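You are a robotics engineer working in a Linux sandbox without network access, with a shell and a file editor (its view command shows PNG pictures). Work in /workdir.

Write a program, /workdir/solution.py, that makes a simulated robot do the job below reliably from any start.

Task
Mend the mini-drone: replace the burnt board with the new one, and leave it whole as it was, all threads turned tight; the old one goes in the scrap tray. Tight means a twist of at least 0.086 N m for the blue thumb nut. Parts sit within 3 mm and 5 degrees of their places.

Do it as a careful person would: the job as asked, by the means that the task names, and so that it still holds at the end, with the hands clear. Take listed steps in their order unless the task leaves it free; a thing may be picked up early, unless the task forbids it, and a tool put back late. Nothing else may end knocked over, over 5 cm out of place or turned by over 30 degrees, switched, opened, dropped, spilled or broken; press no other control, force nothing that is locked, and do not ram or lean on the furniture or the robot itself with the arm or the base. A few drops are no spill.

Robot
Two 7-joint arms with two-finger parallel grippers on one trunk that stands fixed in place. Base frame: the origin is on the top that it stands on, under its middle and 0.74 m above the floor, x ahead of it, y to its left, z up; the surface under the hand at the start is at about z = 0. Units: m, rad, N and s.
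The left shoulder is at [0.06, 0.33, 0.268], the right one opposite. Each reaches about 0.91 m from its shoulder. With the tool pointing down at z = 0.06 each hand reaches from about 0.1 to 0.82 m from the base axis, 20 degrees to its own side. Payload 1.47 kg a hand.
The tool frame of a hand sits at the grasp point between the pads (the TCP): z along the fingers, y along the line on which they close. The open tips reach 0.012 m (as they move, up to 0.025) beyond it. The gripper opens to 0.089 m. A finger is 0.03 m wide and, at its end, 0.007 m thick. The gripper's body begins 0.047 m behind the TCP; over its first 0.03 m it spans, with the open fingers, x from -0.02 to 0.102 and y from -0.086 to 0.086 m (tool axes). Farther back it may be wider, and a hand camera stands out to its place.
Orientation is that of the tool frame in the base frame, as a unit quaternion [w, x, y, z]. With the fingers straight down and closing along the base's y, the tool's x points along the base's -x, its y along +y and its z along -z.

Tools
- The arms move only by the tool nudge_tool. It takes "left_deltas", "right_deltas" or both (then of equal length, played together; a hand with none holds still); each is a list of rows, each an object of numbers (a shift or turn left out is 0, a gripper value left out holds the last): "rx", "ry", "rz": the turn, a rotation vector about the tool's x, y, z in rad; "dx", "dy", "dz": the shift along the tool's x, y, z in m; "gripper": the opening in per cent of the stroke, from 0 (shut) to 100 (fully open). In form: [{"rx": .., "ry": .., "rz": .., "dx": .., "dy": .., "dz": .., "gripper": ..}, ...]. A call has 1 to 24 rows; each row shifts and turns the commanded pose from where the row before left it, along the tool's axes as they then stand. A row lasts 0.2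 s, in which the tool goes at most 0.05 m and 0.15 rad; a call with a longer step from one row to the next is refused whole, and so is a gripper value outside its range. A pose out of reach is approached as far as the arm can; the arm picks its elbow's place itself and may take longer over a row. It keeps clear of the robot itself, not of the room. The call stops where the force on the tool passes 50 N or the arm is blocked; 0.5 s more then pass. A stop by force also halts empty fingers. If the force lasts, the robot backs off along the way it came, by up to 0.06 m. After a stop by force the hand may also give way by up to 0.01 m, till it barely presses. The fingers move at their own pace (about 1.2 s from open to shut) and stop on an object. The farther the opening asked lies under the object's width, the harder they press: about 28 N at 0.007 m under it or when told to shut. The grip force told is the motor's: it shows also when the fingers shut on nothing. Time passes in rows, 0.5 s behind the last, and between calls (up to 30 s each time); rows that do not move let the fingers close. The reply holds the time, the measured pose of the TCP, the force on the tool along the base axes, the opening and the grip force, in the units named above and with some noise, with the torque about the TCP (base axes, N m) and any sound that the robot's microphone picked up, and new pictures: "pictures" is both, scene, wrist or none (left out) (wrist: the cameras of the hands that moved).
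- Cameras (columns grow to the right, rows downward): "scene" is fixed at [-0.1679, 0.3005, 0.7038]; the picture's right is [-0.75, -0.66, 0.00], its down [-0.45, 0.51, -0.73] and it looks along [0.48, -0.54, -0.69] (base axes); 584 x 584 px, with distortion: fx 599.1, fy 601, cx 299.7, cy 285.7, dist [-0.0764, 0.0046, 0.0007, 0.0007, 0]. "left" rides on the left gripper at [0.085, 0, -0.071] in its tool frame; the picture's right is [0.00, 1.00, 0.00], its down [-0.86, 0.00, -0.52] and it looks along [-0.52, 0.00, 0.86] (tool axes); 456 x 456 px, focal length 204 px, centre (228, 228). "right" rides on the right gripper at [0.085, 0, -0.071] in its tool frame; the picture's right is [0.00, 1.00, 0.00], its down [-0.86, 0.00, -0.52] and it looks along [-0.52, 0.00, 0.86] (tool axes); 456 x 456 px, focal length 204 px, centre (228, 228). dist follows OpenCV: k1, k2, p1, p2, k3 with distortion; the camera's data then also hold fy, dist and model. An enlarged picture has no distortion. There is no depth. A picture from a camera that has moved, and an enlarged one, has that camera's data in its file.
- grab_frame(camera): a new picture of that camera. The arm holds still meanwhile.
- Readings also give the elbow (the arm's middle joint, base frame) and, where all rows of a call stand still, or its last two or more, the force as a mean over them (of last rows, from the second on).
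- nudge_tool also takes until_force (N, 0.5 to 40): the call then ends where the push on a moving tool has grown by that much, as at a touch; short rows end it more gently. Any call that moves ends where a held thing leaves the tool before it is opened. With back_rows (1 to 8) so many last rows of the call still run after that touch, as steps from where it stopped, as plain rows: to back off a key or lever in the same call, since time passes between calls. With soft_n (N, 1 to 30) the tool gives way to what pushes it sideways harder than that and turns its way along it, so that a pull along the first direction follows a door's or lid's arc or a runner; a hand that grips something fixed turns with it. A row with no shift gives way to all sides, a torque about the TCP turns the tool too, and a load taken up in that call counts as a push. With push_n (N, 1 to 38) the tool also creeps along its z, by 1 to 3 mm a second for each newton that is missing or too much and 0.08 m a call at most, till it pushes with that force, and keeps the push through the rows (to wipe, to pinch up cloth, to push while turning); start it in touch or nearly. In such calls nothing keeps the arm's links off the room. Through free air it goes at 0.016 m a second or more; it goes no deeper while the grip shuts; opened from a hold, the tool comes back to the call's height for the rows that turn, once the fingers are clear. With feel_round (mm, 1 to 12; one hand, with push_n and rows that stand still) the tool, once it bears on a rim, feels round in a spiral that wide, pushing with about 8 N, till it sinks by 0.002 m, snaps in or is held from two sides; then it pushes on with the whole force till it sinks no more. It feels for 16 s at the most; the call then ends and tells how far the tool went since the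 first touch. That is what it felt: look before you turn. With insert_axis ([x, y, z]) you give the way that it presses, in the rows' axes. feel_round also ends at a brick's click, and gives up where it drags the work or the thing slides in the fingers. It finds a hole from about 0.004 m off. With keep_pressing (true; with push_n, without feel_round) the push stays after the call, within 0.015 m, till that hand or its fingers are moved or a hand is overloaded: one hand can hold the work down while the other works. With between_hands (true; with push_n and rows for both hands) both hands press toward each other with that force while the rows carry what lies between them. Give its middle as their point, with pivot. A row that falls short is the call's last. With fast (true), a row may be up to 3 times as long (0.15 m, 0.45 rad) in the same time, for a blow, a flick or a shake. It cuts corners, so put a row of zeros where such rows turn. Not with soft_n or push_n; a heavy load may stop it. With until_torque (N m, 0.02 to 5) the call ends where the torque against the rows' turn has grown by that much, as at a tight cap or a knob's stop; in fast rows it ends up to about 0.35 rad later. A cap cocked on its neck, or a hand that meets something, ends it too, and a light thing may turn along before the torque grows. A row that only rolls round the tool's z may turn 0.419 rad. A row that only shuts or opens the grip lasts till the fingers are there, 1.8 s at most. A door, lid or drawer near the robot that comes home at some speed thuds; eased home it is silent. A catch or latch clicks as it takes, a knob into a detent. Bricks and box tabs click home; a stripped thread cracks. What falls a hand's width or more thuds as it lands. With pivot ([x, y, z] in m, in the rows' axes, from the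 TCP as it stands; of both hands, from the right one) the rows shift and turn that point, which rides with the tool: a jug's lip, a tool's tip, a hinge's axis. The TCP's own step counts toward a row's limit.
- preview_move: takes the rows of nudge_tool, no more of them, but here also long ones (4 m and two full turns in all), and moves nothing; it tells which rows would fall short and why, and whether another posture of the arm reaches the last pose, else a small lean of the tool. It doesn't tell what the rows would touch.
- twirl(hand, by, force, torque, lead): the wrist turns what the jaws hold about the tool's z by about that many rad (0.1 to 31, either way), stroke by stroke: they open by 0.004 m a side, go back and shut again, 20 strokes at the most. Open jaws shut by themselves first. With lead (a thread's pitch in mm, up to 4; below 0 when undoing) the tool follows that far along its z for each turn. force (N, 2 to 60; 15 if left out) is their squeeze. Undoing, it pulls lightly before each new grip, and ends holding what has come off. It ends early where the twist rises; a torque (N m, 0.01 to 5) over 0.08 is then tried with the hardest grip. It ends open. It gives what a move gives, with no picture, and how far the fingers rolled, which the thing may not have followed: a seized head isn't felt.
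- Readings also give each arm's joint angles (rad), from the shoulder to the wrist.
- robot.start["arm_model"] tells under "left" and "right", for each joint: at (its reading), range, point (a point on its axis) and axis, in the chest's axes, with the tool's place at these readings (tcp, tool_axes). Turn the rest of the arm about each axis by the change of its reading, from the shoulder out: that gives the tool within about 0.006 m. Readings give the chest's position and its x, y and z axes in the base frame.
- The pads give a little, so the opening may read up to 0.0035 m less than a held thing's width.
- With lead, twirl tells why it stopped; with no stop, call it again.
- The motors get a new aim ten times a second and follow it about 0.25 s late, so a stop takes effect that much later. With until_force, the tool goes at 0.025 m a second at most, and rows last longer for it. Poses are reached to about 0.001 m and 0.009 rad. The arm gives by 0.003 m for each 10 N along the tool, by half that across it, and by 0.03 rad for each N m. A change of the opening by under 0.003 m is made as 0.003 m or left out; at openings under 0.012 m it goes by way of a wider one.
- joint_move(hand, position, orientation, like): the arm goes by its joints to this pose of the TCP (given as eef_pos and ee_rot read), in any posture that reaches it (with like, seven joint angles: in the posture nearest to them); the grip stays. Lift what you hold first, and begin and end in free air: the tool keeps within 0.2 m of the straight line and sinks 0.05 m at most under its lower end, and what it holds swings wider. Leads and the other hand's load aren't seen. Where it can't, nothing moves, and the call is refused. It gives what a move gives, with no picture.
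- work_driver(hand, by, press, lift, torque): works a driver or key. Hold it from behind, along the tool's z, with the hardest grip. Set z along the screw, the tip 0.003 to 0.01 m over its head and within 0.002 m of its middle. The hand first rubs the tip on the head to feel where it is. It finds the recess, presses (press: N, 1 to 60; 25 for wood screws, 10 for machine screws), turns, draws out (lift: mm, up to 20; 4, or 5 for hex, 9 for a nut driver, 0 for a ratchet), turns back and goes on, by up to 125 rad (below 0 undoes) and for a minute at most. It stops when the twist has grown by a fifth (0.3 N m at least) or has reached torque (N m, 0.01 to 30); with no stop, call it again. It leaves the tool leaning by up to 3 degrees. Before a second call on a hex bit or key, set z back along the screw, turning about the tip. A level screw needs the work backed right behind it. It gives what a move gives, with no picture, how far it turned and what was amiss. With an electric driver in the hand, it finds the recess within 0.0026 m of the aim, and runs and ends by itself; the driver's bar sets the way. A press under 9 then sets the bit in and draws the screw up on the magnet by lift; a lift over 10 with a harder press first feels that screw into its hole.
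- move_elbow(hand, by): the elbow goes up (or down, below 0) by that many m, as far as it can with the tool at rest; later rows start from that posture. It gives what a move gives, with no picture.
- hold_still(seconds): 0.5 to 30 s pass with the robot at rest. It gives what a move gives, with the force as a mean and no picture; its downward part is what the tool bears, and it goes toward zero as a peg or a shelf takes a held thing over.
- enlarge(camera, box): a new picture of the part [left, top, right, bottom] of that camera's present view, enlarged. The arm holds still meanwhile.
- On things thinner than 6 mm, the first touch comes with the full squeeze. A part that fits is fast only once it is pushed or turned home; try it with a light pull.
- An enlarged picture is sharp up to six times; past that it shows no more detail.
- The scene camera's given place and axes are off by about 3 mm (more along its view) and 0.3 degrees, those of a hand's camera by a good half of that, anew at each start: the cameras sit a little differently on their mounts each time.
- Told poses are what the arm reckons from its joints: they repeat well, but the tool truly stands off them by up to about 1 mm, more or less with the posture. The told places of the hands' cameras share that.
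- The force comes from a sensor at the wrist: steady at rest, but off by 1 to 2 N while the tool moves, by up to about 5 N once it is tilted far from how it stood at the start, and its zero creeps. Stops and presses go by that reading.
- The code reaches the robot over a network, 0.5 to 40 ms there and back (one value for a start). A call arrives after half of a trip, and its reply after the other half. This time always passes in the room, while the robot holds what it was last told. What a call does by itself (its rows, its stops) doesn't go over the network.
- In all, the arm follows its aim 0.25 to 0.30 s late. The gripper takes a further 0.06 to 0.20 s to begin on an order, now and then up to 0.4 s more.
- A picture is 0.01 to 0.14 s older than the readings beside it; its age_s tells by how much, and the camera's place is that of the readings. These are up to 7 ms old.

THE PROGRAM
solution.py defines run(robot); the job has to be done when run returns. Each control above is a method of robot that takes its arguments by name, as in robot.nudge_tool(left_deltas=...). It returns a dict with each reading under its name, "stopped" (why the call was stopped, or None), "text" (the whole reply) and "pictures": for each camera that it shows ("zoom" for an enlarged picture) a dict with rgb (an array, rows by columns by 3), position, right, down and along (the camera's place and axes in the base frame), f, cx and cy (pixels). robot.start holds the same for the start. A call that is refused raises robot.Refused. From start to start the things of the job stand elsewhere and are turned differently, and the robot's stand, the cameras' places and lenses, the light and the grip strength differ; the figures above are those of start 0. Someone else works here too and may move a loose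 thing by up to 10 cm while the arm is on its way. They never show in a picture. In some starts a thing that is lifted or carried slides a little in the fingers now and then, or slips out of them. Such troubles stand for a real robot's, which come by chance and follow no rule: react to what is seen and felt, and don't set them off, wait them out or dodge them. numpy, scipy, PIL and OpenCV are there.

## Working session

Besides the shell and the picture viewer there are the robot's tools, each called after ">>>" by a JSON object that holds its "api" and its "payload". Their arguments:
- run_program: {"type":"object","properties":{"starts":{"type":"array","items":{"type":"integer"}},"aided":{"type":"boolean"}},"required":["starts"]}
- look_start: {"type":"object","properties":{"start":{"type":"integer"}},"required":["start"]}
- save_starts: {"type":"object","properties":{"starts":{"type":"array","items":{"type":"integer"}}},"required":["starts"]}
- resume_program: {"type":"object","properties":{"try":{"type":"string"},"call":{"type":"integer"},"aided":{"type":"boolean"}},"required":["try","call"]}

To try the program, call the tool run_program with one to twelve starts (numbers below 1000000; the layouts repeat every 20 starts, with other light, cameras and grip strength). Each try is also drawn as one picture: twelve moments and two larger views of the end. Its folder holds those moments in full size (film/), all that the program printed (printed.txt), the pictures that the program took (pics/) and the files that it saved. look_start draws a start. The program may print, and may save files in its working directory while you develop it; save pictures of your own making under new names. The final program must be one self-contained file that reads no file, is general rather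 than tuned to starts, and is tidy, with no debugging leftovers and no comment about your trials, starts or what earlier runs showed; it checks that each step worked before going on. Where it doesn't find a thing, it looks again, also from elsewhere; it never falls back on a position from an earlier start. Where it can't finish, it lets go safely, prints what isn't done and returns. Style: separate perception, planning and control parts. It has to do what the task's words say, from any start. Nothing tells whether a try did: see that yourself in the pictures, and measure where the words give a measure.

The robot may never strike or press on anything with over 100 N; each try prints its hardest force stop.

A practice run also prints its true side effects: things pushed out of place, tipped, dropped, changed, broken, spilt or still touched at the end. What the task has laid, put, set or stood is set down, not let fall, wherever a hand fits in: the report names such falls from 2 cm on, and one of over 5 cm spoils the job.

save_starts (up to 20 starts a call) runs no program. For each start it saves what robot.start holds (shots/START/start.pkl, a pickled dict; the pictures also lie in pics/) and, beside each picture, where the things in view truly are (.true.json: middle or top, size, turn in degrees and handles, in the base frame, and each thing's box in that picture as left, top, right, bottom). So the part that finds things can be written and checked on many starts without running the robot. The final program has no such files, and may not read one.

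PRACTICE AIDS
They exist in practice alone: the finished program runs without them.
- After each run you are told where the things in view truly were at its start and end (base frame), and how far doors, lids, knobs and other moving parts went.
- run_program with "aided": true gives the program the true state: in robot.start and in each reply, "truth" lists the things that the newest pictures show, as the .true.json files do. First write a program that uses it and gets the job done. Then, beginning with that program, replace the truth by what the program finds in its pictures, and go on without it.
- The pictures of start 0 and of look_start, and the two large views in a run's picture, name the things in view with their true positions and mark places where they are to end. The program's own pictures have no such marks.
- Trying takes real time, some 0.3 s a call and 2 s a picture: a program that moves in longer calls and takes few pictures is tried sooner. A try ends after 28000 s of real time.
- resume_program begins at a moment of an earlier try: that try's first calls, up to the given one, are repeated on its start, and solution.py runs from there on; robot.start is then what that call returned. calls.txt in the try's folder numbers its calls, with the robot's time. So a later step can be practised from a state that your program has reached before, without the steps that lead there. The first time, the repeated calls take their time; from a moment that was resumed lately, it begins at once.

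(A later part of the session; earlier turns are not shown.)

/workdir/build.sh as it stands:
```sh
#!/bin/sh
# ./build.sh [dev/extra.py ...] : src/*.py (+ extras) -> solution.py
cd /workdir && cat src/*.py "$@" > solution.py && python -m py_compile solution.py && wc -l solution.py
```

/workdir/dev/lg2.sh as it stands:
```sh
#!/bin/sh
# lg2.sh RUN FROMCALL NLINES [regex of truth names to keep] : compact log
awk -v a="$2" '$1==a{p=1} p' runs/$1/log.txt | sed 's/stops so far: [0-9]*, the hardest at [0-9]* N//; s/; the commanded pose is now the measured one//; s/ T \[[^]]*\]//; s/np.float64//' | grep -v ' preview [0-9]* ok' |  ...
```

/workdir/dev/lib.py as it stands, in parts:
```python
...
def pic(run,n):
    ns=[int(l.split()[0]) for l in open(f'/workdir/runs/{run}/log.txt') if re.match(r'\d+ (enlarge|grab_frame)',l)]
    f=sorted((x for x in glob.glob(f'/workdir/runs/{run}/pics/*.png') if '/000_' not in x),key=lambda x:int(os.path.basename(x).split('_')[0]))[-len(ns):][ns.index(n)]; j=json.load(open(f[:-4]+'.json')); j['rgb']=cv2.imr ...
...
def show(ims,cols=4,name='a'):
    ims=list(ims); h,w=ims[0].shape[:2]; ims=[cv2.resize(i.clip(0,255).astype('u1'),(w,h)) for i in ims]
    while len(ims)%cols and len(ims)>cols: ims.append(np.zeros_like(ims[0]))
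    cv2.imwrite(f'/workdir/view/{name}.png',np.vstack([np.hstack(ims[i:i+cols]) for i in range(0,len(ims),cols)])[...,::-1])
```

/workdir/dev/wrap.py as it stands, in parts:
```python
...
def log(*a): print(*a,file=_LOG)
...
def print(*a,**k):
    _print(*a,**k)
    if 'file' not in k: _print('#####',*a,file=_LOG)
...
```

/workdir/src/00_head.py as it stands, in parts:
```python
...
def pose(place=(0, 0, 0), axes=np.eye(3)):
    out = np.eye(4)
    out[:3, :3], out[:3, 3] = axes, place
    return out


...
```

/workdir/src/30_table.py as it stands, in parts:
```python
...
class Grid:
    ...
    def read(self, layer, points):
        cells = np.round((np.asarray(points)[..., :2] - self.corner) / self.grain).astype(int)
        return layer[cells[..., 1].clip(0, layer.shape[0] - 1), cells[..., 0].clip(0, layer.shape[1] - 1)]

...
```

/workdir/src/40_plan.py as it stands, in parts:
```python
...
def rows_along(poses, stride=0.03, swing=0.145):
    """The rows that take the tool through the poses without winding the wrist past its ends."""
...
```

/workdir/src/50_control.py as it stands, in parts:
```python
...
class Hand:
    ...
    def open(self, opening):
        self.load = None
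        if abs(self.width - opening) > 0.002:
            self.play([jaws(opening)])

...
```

```bash
cd /workdir && n=$(grep -B1 -m1 'slipped' runs/016_start7/log.txt | head -1| cut -d' ' -f1); dev/lg2.sh 016_start7 $((n-4)) 24 'blue'; echo; grep -A22 'done: take off the second' runs/016_start7/log.txt >/dev/null; n=$(grep -B1 -m1 'free place' runs/016_start7/log.txt | head -1| cut -d' ' -f1); dev/lg2.sh 016_start7 $((n-14)) 6 NONE 260; echo; n=$(grep -B1 -m1 'get through' runs/016_start4/log.txt | head -1| cut -d' ' -f1); dev/lg2.sh 016_start4 $((n-3)) 8 NONE 330;  n=$(grep -B1 -m1 'new board is out' runs/016_start4/log.txt | head -1| cut -d' ' -f1); dev/lg2.sh 016_start4 $((n-22)) 34 NONE 200
```

```text
136 nudge 1 [0]  t=256.6 [0.2991, -0.1163, 0.0842] q7 2.154 w 0.016 F [0.56, 0.55, 0.3] 
137 enlarge {'camera': 'left', 'box': [189, 231, 265, 307]}
      truth blue thumb nut [0.188, 0.04, 0.006] -99.0 0 [0.0, 0.012]
      truth blue thumb nut [0.298, -0.118, 0.063] -57.0 0 [0.057, 0.069]
    fit thumb nut 1 from [299.1 -116.3 57.1] y-120.6 t0.1 to [299.5 -116.3 57.1] y-121.7 t0.1 0.6 
    check_grip (0.0, array([ 0.047 ,  0.    , 27.0999]), (-0.1))
138 nudge 3   t=257.8 [0.2988, -0.1163, 0.0974] q7 2.15 w 0.016 F [-0.1, 0.2, 0.3] 
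140 nudge 15   t=260.6 [0.3984, -0.2266, 0.0719] q7 2.101 w 0.0 F [-0.06, 0.33, -0.06] stopped in row 13 (left hand): the held thing left the tool
##### take off the second nut: the second nut slipped out of the fingers
141 nudge 1 [9]  t=261.6 [0.3983, -0.2263, 0.0724] q7 2.101 w 0.0082 F [-0.18, 0.66, 0.42] 
142 nudge 7   t=263.5 [0.3989, -0.2265, 0.1346] q7 2.094 w 0.0082 F [-0.1, 0.6, 0.1] 
144 nudge 7   t=265.5 [0.3672, -0.2781, 0.1161] q7 2.173 w 0.0082 F [0.7, 0.39, 0.19] 
145 enlarge {'camera': 'left', 'box': [188, 99, 268, 179]}
      truth blue thumb nut [0.438, -0.139, 0.006] -1.0 180 [0.0, 0.012]
146 nudge 7   t=267.5 [0.3985, -0.2271, 0.1161] q7 2.1 w 0.0082 F [0.28, 0.84, 0.28] 
147 enlarge {'camera': 'left', 'box': [189, 167, 265, 243]}
148 nudge 1 [100]  t=269.9 [0.3985, -0.2271, 0.116] q7 2.1 w 0.0887 F [0.29, 0.82, 0.33] 
149 nudge 24   t=275.2 [0.3001, -0.0496, 0.3305] q7 -0.602 w 0.0887 F [0.06, 0.87, 0.21] 
150 nudge 1   t=275.9 [0.3, -0.0496, 0.3305] q7 -0.6 w 0.0887 F [0.01, 0.83, 0.16] 
151 grab_frame {'camera': 'left'}
152 nudge 16   t=279.7 [0.3298, -0.0801, 0.3293] q7 1.005 w 0.0887 F [0.19, 0.64, 0.49] 
153 grab_frame {'camera': 'left'}
    survey ('[267.0 -111.5 33.0] y172.5 t0.0', '[279.9 -299.9 12.0] y86.7 t0.0', '[280.8 60.5 8.0] y94.1 t0.0')
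    candidates ['[438.0 -137.0 2.0] y180.0 t0.0']

193 nudge 1 [0]  t=340.8 [0.2704, -0.1116, 0.0628] q7 1.171 w 0.0449 F [-0.16, 0.69, 0.64] 
194 enlarge {'camera': 'left', 'box': [135, 175, 320, 360]}
    fit canopy 1 from [269.0 -111.5 33.1] y171.6 t0.3 to [268.7 -111.6 32.6] y171.6 t0.4 0.9 
    check_grip (0.0, array([-1.2734,  0.    , 29.7051]), (-0.1))
195 nudge 6   t=342.6 [0.2706, -0.1114, 0.0955] q7 1.127 w 0.0449 F [0.0, 0.9, 0.0] 
196 preview 5 fall short: row 3, 4, 5 (row 3: the arm is stretched; short by 0.022 m and 0.052 rad; no clear posture reaches the last pose from here; it does with t

206 nudge 9   t=351.0 [0.2276, -0.3516, 0.1414] q7 1.265 w 0.0464 F [0.06, -0.11, 0.29] 
207 enlarge {'camera': 'left', 'box': [154, 176, 299, 321]}
208 nudge 7   t=352.1 [0.2665, -0.3524, 0.142] q7 1.225 w 0.0464 F [-0.2, 0.0, 0.7] left hand out of reach, approached as far as the arm can: row 2 (row 2: the arm is stretched; short by 0.011 m and 0.0 rad)
##### scrap the burnt board: the arm didn't get through: out of reach
209 nudge 1 [61]  t=353.0 [0.2665, -0.3522, 0.1417] q7 1.225 w 0.0544 F [-0.06, 0.08, 0.44] 
210 nudge 2   t=354.0 [0.2665, -0.3523, 0.1416] q7 1.225 w 0.0544 F [-0.08, 0.07, 0.48] 
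212 nudge 7   t=356.0 [0.1988, -0.3516, 0.1193] q7 1.318 w 0.0544 F [0.04, -0.24, 0.01] 
213 enlarge {'camera': 'left', 'box': [184, 163, 269, 248]}
251 grab_frame {'camera': 'left'}
252 nudge 16   t=404.3 [0.3298, -0.0799, 0.3299] q7 0.988 w 0.0888 F [0.19, 0.19, 0.13] 
253 grab_frame {'camera': 'left'}
    survey ('[187.5 -146.0 33.0] y-172.5 t0.0', '[177.8 -350.7 12.0] y87.5 t0.0', '[120.8 47.5 8.0] y180.0 t0.0')
    candidates ['[69.0 41.5 2.0] y-105.0 t0.0', '[190.5 -162.5 2.0] y-150.0 t0.0', '[123.0 -143.0 2.0] y0.0 t0.0']
255 nudge 16   t=413.0 [0.1204, 0.0418, 0.1158] q7 1.286 w 0.0888 F [0.28, -0.14, 0.1] 
256 enlarge {'camera': 'left', 'box': [189, 211, 265, 287]}
257 nudge 7   t=415.0 [0.1694, 0.0419, 0.1165] q7 1.161 w 0.0888 F [0.4, -0.18, 0.32] 
258 enlarge {'camera': 'left', 'box': [188, 242, 264, 318]}
    fit board 1 from [67.6 38.9 2.0] y-110.0 t0.0 to [68.3 39.4 2.0] y-110.0 t0.0 0.15 
    fit board 2 from [68.3 39.4 2.0] y-110.0 t0.0 to [74.3 39.2 6.4] y-106.4 t16.0 0.4 
    fit board 2 from [72.8 39.4 8.0] y-110.0 t0.0 to [73.5 39.1 7.2] y-106.8 t8.1 0.18 
    fit board 2 from [63.9 39.3 -4.0] y-110.0 t0.0 to [69.4 39.3 1.5] y-110.5 t7.0 0.19 
    fit board 2 from [68.3 39.4 2.0] y-108.7 t17.0 to [70.7 38.5 3.6] y-103.9 t16.0 0.15 
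    fit board 2 from [72.8 39.4 8.0] y-108.7 t17.0 to [75.7 38.9 9.6] y-110.1 t13.0 0.12 
    fit board 2 from [63.9 39.3 -4.0] y-108.7 t17.0 to [70.4 38.6 3.3] y-102.7 t15.9 0.16 
    fit board 2 from [68.3 39.4 2.0] y-111.3 t17.0 to [71.1 38.9 4.5] y-104.1 t16.5 0.13 
    fit board 2 from [72.8 39.4 8.0] y-111.3 t17.0 to [74.3 39.4 8.4] y-103.4 t17.1 0.14 
    fit board 2 from [63.9 39.3 -4.0] y-111.3 t17.0 to [64.1 38.7 -4.5] y-110.7 t19.0 0.12 
    fit board 2 from [68.3 39.4 2.0] y-108.7 t17.0 to [74.9 39.3 6.7] y-105.2 t18.4 0.73 
259 preview 8 fall short: row 8 (row 8: the arm would meet the robot's body; short by 0.039 m and 0.0 rad; no clear posture reaches the last pose from here)
260 preview 8 fall short: row 8 (row 8: the arm would meet the robot's body; short by 0.039 m and 0.0 rad; no clear posture reaches the last pose from here)
261 preview 6 fall short: row 5, 6 (row 5: the arm would meet the robot's body; short by 0.007 m and 0.0 rad; no clear posture reaches the last pose from here)
262 preview 6 fall short: row 5, 6 (row 5: the arm would meet the robot's body; short by 0.051 m and 0.0 rad; no clear posture reaches the last pose from here)
263 preview 6 fall short: row 6 (row 6: the arm would meet the robot's body; short by 0.029 m and 0.0 rad; no clear posture reaches the last pose from here)
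264 preview 8 fall short: row 6, 7, 8 (row 6: the arm would meet the robot's body; short by 0.004 m and 0.0 rad; no clear posture reaches the last pose from here)
265 preview 11 fall short: row 10, 11 (row 10: the arm would meet the robot's body; short by 0.007 m and 0.0 rad; no clear posture reaches the last pose from here)
266 preview 11 fall short: row 9, 10, 11 (row 9: the arm would meet the robot's body; short by 0.007 m and 0.0 rad; no clear posture reaches the last pose from here)
267 preview 10 fall short: row 10 (row 10: the arm would meet the robot's body; short by 0.029 m and 0.0 rad; no clear posture reaches the last pose from here)
268 preview 9 fall short: row 7, 8, 9 (row 7: the arm would meet the robot's body; short by 0.004 m and 0.0 rad; no clear posture reaches the last pose from here)
269 preview 8 fall short: row 6, 8 (row 6: joint 4, 7 at its end (1 is at the shoulder); short by 0.098 m and 0.0 rad; no clear posture reaches the last pose from h
270 preview 8 fall short: row 5, 6, 7, 8 (row 5: joint 4, 7 at its end (1 is at the shoulder); short by 0.017 m and 0.192 rad; no clear posture reaches the last pos
271 preview 6 fall short: row 6 (row 6: the arm would meet the robot's body; short by 0.032 m and 0.0 rad; no clear posture reaches the last pose from here)
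272 preview 9 fall short: row 9 (row 9: the arm would meet the robot's body; short by 0.026 m and 0.0 rad; no clear posture reaches the last pose from here; it does
```

```bash
cd /workdir && grep -n 'enlarge' runs/016_start7/log.txt | awk -F'[: ]' '$2>153 && $2<166{print $2}' | tr '\n' ' '; cat > dev/v2.py <<'EOF'
exec(open('dev/lib.py').read())
ns=[int(l.split()[0]) for l in open('runs/016_start7/log.txt') if re.match(r'\d+ enlarge',l)]
ns=[n for n in ns if 153<n<170][:4]
ims=[pic('016_start7',n)['rgb'] for n in ns]+[pic('016_start0',n)['rgb'] for n in (281,300,307,309)]
show([cv2.resize(i,(300,300),interpolation=cv2.INTER_AREA) for i in ims],4)
p=pic('016_start0',300); print({k:v for k,v in p.items() if k!='rgb'})
EOF
python dev/v2.py; dev/lg2.sh 016_start7 154 16 NONE | grep fit; grep -i 'new board' layouts.txt 2>/dev/null | head -3 | cut -c1-200; ls; 
```

```text
156 158 163 {'position': [0.1937, -0.2051, 0.1704], 'right': [-0.9705, -0.2412, -0.0029], 'down': [-0.2073, 0.8279, 0.5211], 'along': [-0.1233, 0.5063, -0.8535], 'f': 1220.7, 'cx': 240.0, 'cy': -30.0, 'age_s': 0.117}
    fit thumb nut 1 from [439.0 -137.5 2.0] y180.0 t0.0 to [438.9 -137.6 2.0] y174.6 t0.0 0.31 
    fit thumb nut 2 from [438.9 -137.6 2.0] y174.6 t0.0 to [439.0 -137.6 -3.0] y-173.7 t0.0 0.62 
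    fit thumb nut 2 from [439.4 -138.0 8.0] y174.6 t0.0 to [439.4 -138.1 7.1] y176.7 t0.0 0.22 
    fit thumb nut 2 from [438.3 -137.1 -4.0] y174.6 t0.0 to [438.4 -137.0 -5.0] y171.0 t0.0 0.66 
    fit thumb nut 1 from [438.4 -137.0 -5.0] y171.0 t0.0 to [440.0 -138.1 -5.0] y171.0 t0.0 0.62 
    new board [0.353, -0.087, 0.005] [0.034, 0.034, 0.009] 112.0 0
    new board [0.264, 0.024, 0.01] [0.034, 0.034, 0.009] 142.0 14
    new board [0.176, -0.166, 0.005] [0.034, 0.034, 0.009] 26.0 0
__pycache__
build.sh
dev
layouts.txt
pics
runs
shots
solution.py
src
start0
view
```

View /workdir/view/a.png

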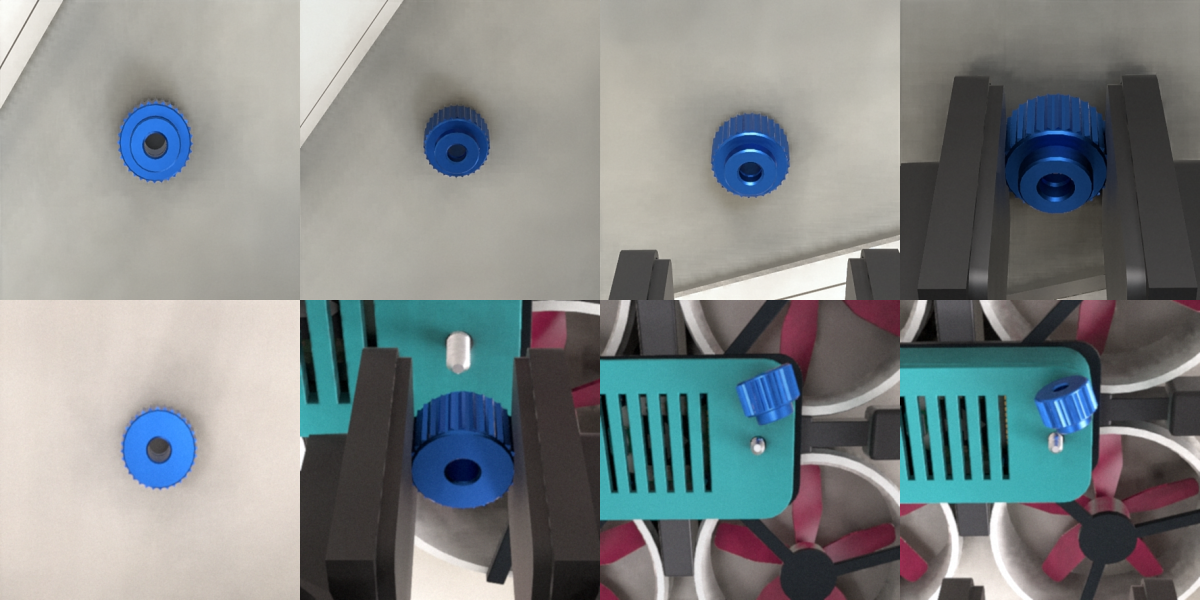

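```bash
cd /workdir && head -3 runs/016_start0/calls.txt | cut -c1-160; sed -n '299,303p' runs/016_start0/calls.txt | cut -c1-160; grep -i 'new board' layouts.txt | awk '{print NR-1, $3,$4,$5,$(NF-1),$NF}' | tr '\n' ';'; python - <<'EOF'
import pickle,glob
s=pickle.load(open(glob.glob('/workdir/shots/*/start.pkl')[0],'rb'))
print([j['range'] for j in s['arm_model']['left']['joints']] if 'joints' in s['arm_model']['left'] else s['arm_model']['left'].keys())
EOF
```

```text
1 1.0 s hold_still
2 1.1 s grab_frame
3 4.5 s joint_move
299 481.0 s nudge_tool
300 481.0 s enlarge
301 482.8 s nudge_tool
302 484.3 s nudge_tool
303 485.4 s nudge_tool
0 [0.353, -0.087, 0.005] 112.0 0;1 [0.264, 0.024, 0.01] 142.0 14;2 [0.176, -0.166, 0.005] 26.0 0;3 [0.074, 0.039, 0.011] -17.0 19;4 [0.458, -0.169, 0.005] -76.0 0;5 [0.374, -0.105, 0.005] 124.0 0;6 [0.399, 0.062, 0.005] 116.0 0;7 [0.148, 0.02, 0.013] -42.0 0;8 [0.249, -0.001, 0.011] -155.0 22;9 [0.104, 0.06, 0.005] 97.0 0;10 [0.139, 0.111, 0.011] 121.0 19;11 [0.223, 0.056, 0.013] -39.0 0;12 [0.272, 0.136, 0.013] 5.0 0;13 [0.352, 0.073, 0.005] -121.0 0;14 [0.398, -0.119, 0.005] 22.0 0;15 [0.378, -0.039, 0.005] -99.0 0;16 [0.161, 0.077, 0.005] -124.0 0;17 [0.133, -0.002, 0.005] -102.0 0;18 [0.315, 0.03, 0.005] -29.0 0;dict_keys(['at', 'range', 'point', 'axis', 'slides', 'tcp', 'tool_axes'])
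```

```bash
cd /workdir && python - <<'EOF'
import pickle,glob
s=pickle.load(open(glob.glob('/workdir/shots/*/start.pkl')[0],'rb'))
print(s['arm_model']['left']['range'])
EOF
cat > dev/x5.py <<'EOF'

def _run(robot):
    def pr(tag,r): log('EXP',tag,np.array(r['left_eef_pos'])*1e3,'elbow',r['left_elbow'],'q',r['left_joint angles'],'F',r['left_ft_force'],r['stopped'],' | '.join(l for l in r['text'].split('\n') if not l.startswith(('left_','right_','chest','t:','truth','picture')))[:300])
    N=lambda rows,**k: robot.nudge_tool(left_deltas=rows,**k)
    pr('start',robot.hold_still(seconds=0.5))
    for i in range(3): pr('hold',robot.hold_still(seconds=0.5))
    for i in range(4): pr('zero',N([{}]*3))
    for i in range(4): pr('dz',N([{'dz':0.002*(-1)**i}]+[{}]*2))
    for i in range(4): pr('dx',N([{'dx':0.0003}]+[{}]*2))
    for i in range(4): pr('-dx',N([{'dx':-0.0003}]+[{}]*2))
    for i in range(4): pr('dy',N([{'dy':0.0003*(-1)**(i//2)}]+[{}]*2))
    for i in range(3): pr('hold',robot.hold_still(seconds=1))
    def truth():
        r=robot.r.grab_frame(camera='scene'); log('EXP truth',[(t['name'][:4],t['centre'],t['yaw'],t['tilt']) for t in r['truth'] if t['name'] in('ducted frame','blue thumb nut') and 'centre' in t])
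    truth()
    for off in ((0.0,0.0),(0.0015,0),(-0.0015,0.001),(0,-0.002)):
        pr('off',N([{'dx':off[0],'dy':off[1]},{'dz':0.007}]+[{}]*2))
        r0=N([{'dz':0.0015}]*10,until_force=3); pr('touch',r0)
        r=N([{}]*6,push_n=8); pr('push',r); truth()
        r=N([{}]*3,push_n=8,feel_round=3); pr('feel',r); truth()
        w,x,y,z=r['left_ee_rot']; F=pose(r['left_eef_pos'],Rotation.from_quat([x,y,z,w]).as_matrix())
        G=pose([*F[:2,3],0.100],F[:3,:3]); pr('up',N(rows_along([F,G],0.008)+[{}]*2))
EOF
./build.sh dev/wrap.py dev/x5.py
```

```text
[[-3.05433, 3.05433], [-2.02458, 2.05949], [-3.05433, 3.05433], [-0.05236, 3.15905], [-3.05433, 3.05433], [-1.65806, 3.10669], [-3.05433, 3.05433]]
1636 solution.py
```

>>> {"api": "resume_program", "payload": {"try": "016_start0", "call": 300, "aided": true}}

```text
start 0: the program ran to its end; ended at 600 s after 56 calls; force stops 0; side effects: whoop nut is still touched; picture: runs/017_start0/film.png
truly, at the start (base frame, m): ducted frame middle [0.204, -0.113, 0.03], turned -78.0 degrees; new board middle [0.353, -0.087, 0.005], turned 112.0 degrees; drone canopy middle [0.205, -0.113, 0.043], turned -78.0 degrees; blue thumb nut middle [0.174, -0.119, 0.059], turned -78.0 degrees; blue thumb nut middle [0.235, -0.106, 0.059], turned -78.0 degrees; burnt board middle [0.205, -0.113, 0.038], turned -78.0 degrees; scrap tray top [0.23, -0.3, 0.004], turned -93.0 degrees; scrap tray middle [0.23, -0.3, 0.011], turned -93.0 degrees; mini-drone leaflet middle [0.525, -0.149, 0.133], turned -94.0 degrees; lithium cell middle [0.381, 0.193, 0.041], turned -90.0 degrees; lithium cell middle [0.329, 0.193, 0.041], turned -90.0 degrees; lithium cell middle [0.381, 0.245, 0.041], turned -90.0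 degrees; spares pad middle [0.23, 0.06, 0.004], turned -86.0 degrees; lithium cell middle [0.329, 0.245, 0.041], turned -90.0 degrees; cell stand middle [0.355, 0.245, 0.009], turned -90.0 degrees; lithium cell middle [0.381, 0.297, 0.041], turned -90.0 degrees
truly, at the end (base frame, m): ducted frame middle [0.211, -0.111, 0.03], turned -78.0 degrees; new board middle [0.212, -0.111, 0.038], turned -78.0 degrees; drone canopy middle [0.212, -0.111, 0.043], turned -78.0 degrees; blue thumb nut middle [0.184, -0.106, 0.083], turned -62.0 degrees; burnt board middle [0.23, -0.3, 0.009], turned -93.0 degrees; scrap tray top [0.23, -0.3, 0.004], turned -93.0 degrees; spares pad middle [0.23, 0.06, 0.004], turned -86.0 degrees; scrap tray middle [0.23, -0.3, 0.011], turned -93.0 degrees; mini-drone leaflet middle [0.525, -0.149, 0.133], turned -94.0 degrees; lithium cell middle [0.329, 0.193, 0.041], turned -90.0 degrees; lithium cell middle [0.381, 0.193, 0.041], turned -90.0 degrees; small parts board middle [0.215, 0.245, 0.01], turned -90.0 degrees; lithium cell middle [0.329, 0.245, 0.041], turned -90.0 degrees; cell stand middle [0.355, 0.245, 0.009], turned -90.0 degrees; lithium cell middle [0.381, 0.245, 0.041], turned -90.0 degrees; lithium cell middle [0.329, 0.297, 0.041], turned -90.0 degrees
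calls 47 wall 444
```

```bash
cd /workdir && grep '^EXP' runs/017_start0/log.txt | sed 's/EXP //; s/; the commanded pose is now the measured one//g' | awk 'NR<=24{sub(/F \[.*/,""); print; next} {sub(/elbow.*\] F/,"F"); print}' | cut -c1-330
```

```text
start [ 173.2 -122.6  100.2] elbow [0.128, 0.2411, 0.5441] q [0.593, 0.239, 0.747, 2.218, -0.239, 0.764, 0.175] 
hold [ 173.2 -122.6  100.2] elbow [0.128, 0.2411, 0.5441] q [0.593, 0.239, 0.747, 2.218, -0.239, 0.764, 0.175] 
hold [ 173.2 -122.6  100.2] elbow [0.128, 0.2411, 0.5441] q [0.593, 0.239, 0.747, 2.218, -0.239, 0.764, 0.175] 
hold [ 173.2 -122.6  100.2] elbow [0.128, 0.2411, 0.5441] q [0.593, 0.239, 0.747, 2.218, -0.239, 0.764, 0.175] 
zero [ 173.2 -122.5  100.2] elbow [0.128, 0.2411, 0.5441] q [0.593, 0.239, 0.747, 2.218, -0.239, 0.764, 0.175] 
zero [ 173.2 -122.6  100.2] elbow [0.128, 0.2411, 0.5441] q [0.593, 0.239, 0.747, 2.218, -0.239, 0.764, 0.175] 
zero [ 173.2 -122.6  100.2] elbow [0.128, 0.2411, 0.5441] q [0.593, 0.239, 0.747, 2.218, -0.239, 0.764, 0.175] 
zero [ 173.2 -122.6  100.2] elbow [0.128, 0.2411, 0.5441] q [0.593, 0.239, 0.747, 2.218, -0.239, 0.764, 0.175] 
dz [ 173.1 -122.4   98.2] elbow [0.1299, 0.24, 0.5431] q [0.597, 0.244, 0.744, 2.22, -0.244, 0.759, 0.178] 
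dz [ 173.5 -122.8  100.1] elbow [0.1281, 0.241, 0.5441] q [0.595, 0.239, 0.747, 2.218, -0.239, 0.764, 0.175] 
dz [ 173.2 -122.4   97.9] elbow [0.1299, 0.2399, 0.5429] q [0.597, 0.244, 0.744, 2.22, -0.244, 0.759, 0.178] 
dz [ 173.2 -122.4   99.9] elbow [0.128, 0.241, 0.5439] q [0.595, 0.239, 0.747, 2.218, -0.239, 0.764, 0.175] 
dx [ 173.2 -122.4   99.9] elbow [0.128, 0.241, 0.5439] q [0.595, 0.239, 0.747, 2.22, -0.239, 0.763, 0.175] 
dx [ 173.9 -123.3   99.8] elbow [0.129, 0.24, 0.5432] q [0.595, 0.243, 0.745, 2.217, -0.241, 0.764, 0.176] 
dx [ 174.  -123.3   99.8] elbow [0.129, 0.24, 0.5432] q [0.595, 0.243, 0.745, 2.217, -0.241, 0.764, 0.176] 
dx [ 173.9 -123.3   99.8] elbow [0.129, 0.24, 0.5432] q [0.595, 0.243, 0.745, 2.217, -0.241, 0.764, 0.176] 
-dx [ 174.  -123.3   99.8] elbow [0.129, 0.24, 0.5432] q [0.595, 0.243, 0.745, 2.217, -0.241, 0.764, 0.176] 
-dx [ 173.9 -123.3   99.8] elbow [0.129, 0.24, 0.5432] q [0.595, 0.243, 0.745, 2.217, -0.241, 0.764, 0.176] 
-dx [ 174.  -123.3   99.8] elbow [0.129, 0.24, 0.5432] q [0.595, 0.243, 0.745, 2.217, -0.241, 0.764, 0.176] 
-dx [ 173.3 -122.4   99.9] elbow [0.1279, 0.2412, 0.544] q [0.595, 0.239, 0.745, 2.22, -0.239, 0.763, 0.175] 
dy [ 173.3 -122.4   99.9] elbow [0.1292, 0.2409, 0.544] q [0.595, 0.239, 0.745, 2.22, -0.239, 0.763, 0.175] 
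dy [ 173.3 -122.4   99.9] elbow [0.1292, 0.2409, 0.544] q [0.595, 0.239, 0.745, 2.22, -0.239, 0.763, 0.175] 
dy [ 173.3 -122.4   99.9] elbow [0.1292, 0.2409, 0.544] q [0.595, 0.239, 0.745, 2.22, -0.239, 0.763, 0.175] 
dy [ 173.3 -122.4   99.9] elbow [0.1292, 0.2409, 0.544] q [0.595, 0.239, 0.745, 2.22, -0.239, 0.763, 0.175] 
hold [ 173.3 -122.4   99.9] F [-0.1, -0.3, 0.1] None 
hold [ 173.3 -122.4   99.9] F [-0.2, -0.2, 0.0] None 
hold [ 173.3 -122.4   99.9] F [-0.1, -0.3, 0.0] None 
truth [('duct', [0.203, -0.114, 0.03], -75.0, 0), ('blue', [0.173, -0.122, 0.08], -64.0, 0), ('blue', [0.335, -0.226, 0.006], -33.0, 0)]
off [ 173.3 -122.4   93.2] F [0.0, -0.3, 0.1] None left joints allow a turn about the tool's z of: [3.665, -2.967]
touch [ 173.3 -122.1   84.7] F [0.0, -0.3, -2.4] stopped in row 7 (left hand): the force on the tool changed by as much as was asked; the commanded pose now lies on the row's line, as far along as the tool got left joints allow a turn about the tool's z of: [3.84, -2.967] | stopped in row 7 (left hand): the force on the tool cha
push [ 173.9 -123.6   83.3] F [-0.7, 0.7, 6.3] None left joints allow a turn about the tool's z of: [3.84, -2.967]
truth [('duct', [0.203, -0.115, 0.03], -74.0, 0), ('blue', [0.174, -0.123, 0.063], -64.0, 0), ('blue', [0.335, -0.226, 0.006], -33.0, 0)]
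feel [ 176.6 -122.7   83. ] F [-1.6, 3.0, 9.9] None left joints allow a turn about the tool's z of: [3.665, -2.967] | the left tool went since the first touch: [0.0028, 0.001, -0.0004]
truth [('duct', [0.206, -0.115, 0.03], -76.0, 0), ('blue', [0.177, -0.122, 0.063], -64.0, 0), ('blue', [0.335, -0.226, 0.006], -33.0, 0)]
up [ 177.4 -122.7   96.8] F [-0.1, -0.3, 0.0] None left joints allow a turn about the tool's z of: [3.665, -2.967]
off [ 177.5 -124.1   90. ] F [-0.1, -0.2, 0.1] None left joints allow a turn about the tool's z of: [3.665, -2.967]
touch [ 177.5 -124.1   86.3] F [0.0, -0.4, 0.5] stopped in row 4 (left hand): the force on the tool changed by as much as was asked; the commanded pose now lies on the row's line, as far along as the tool got left joints allow a turn about the tool's z of: [3.665, -2.967] | stopped in row 4 (left hand): the force on the tool cha
push [ 177.8 -125.3   86.4] F [-0.6, 1.4, 8.2] None left joints allow a turn about the tool's z of: [3.665, -2.967]
truth [('duct', [0.206, -0.115, 0.03], -75.0, 0), ('blue', [0.178, -0.125, 0.066], -63.0, 0), ('blue', [0.335, -0.226, 0.006], -33.0, 0)]
feel [ 177.  -119.2   81.6] F [-3.0, -0.8, 8.6] None left joints allow a turn about the tool's z of: [3.665, -2.967] | the left tool went since the first touch: [-0.001, 0.0064, -0.0047]
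truth [('duct', [0.206, -0.112, 0.03], -77.0, 0), ('blue', [0.177, -0.119, 0.063], -62.0, 0), ('blue', [0.335, -0.226, 0.006], -33.0, 0)]
up [ 179.4 -117.6   97. ] F [-0.3, -0.3, -1.5] None left joints allow a turn about the tool's z of: [3.665, -2.967]
off [ 177.5 -116.    90.5] F [-0.2, -0.4, 0.0] None left joints allow a turn about the tool's z of: [3.665, -2.967]
touch [ 177.7 -116.1   84.9] F [0.0, -0.5, 0.5] stopped in row 5 (left hand): the force on the tool changed by as much as was asked; the commanded pose now lies on the row's line, as far along as the tool got left joints allow a turn about the tool's z of: [3.665, -2.967] | stopped in row 5 (left hand): the force on the tool cha
push [ 178.3 -117.7   84.7] F [-0.8, 0.9, 8.2] None left joints allow a turn about the tool's z of: [3.665, -2.967]
truth [('duct', [0.209, -0.112, 0.03], -77.0, 0), ('blue', [0.178, -0.117, 0.066], -62.0, 0), ('blue', [0.335, -0.226, 0.006], -33.0, 0)]
feel [ 179.8 -114.6   80.5] F [-3.1, 0.0, 9.5] None left joints allow a turn about the tool's z of: [3.665, -2.967] | the left tool went since the first touch: [0.0016, 0.0029, -0.0043]
truth [('duct', [0.209, -0.108, 0.03], -77.0, 0), ('blue', [0.18, -0.114, 0.063], -63.0, 0), ('blue', [0.335, -0.226, 0.006], -33.0, 0)]
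up [ 182.6 -114.1   97.9] F [0.0, -0.1, -0.5] None left joints allow a turn about the tool's z of: [3.665, -2.967]
off [ 183.5 -113.1   90.6] F [-0.1, -0.3, 0.2] None left joints allow a turn about the tool's z of: [3.665, -2.967]
touch [ 183.7 -113.3   83.9] F [-0.1, -0.4, 0.4] stopped in row 6 (left hand): the force on the tool changed by as much as was asked; the commanded pose now lies on the row's line, as far along as the tool got left joints allow a turn about the tool's z of: [3.665, -2.967] | stopped in row 6 (left hand): the force on the tool ch
push [ 183.8 -114.5   83.7] F [-0.9, 1.2, 8.3] None left joints allow a turn about the tool's z of: [3.665, -2.967]
truth [('duct', [0.21, -0.109, 0.03], -77.0, 0), ('blue', [0.184, -0.114, 0.066], -62.0, 0), ('blue', [0.335, -0.226, 0.006], -33.0, 0)]
feel [ 183.9 -106.1   78.1] F [-0.1, -0.5, 1.0] stopped in row 3 (left hand): it sank and bears again, or is held from two sides left joints allow a turn about the tool's z of: [3.665, -2.967] | the left tool went since the first touch: [-0.0002, 0.0083, -0.0055] | stopped in row 3 (left hand): it sank and bears again, or is hel
truth [('duct', [0.211, -0.111, 0.03], -78.0, 0), ('blue', [0.184, -0.106, 0.061], -62.0, 1), ('blue', [0.335, -0.226, 0.006], -33.0, 0)]
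up [ 183.6 -106.5  100. ] F [0.0, -0.2, -0.1] None left joints allow a turn about the tool's z of: [3.665, -2.967]
```

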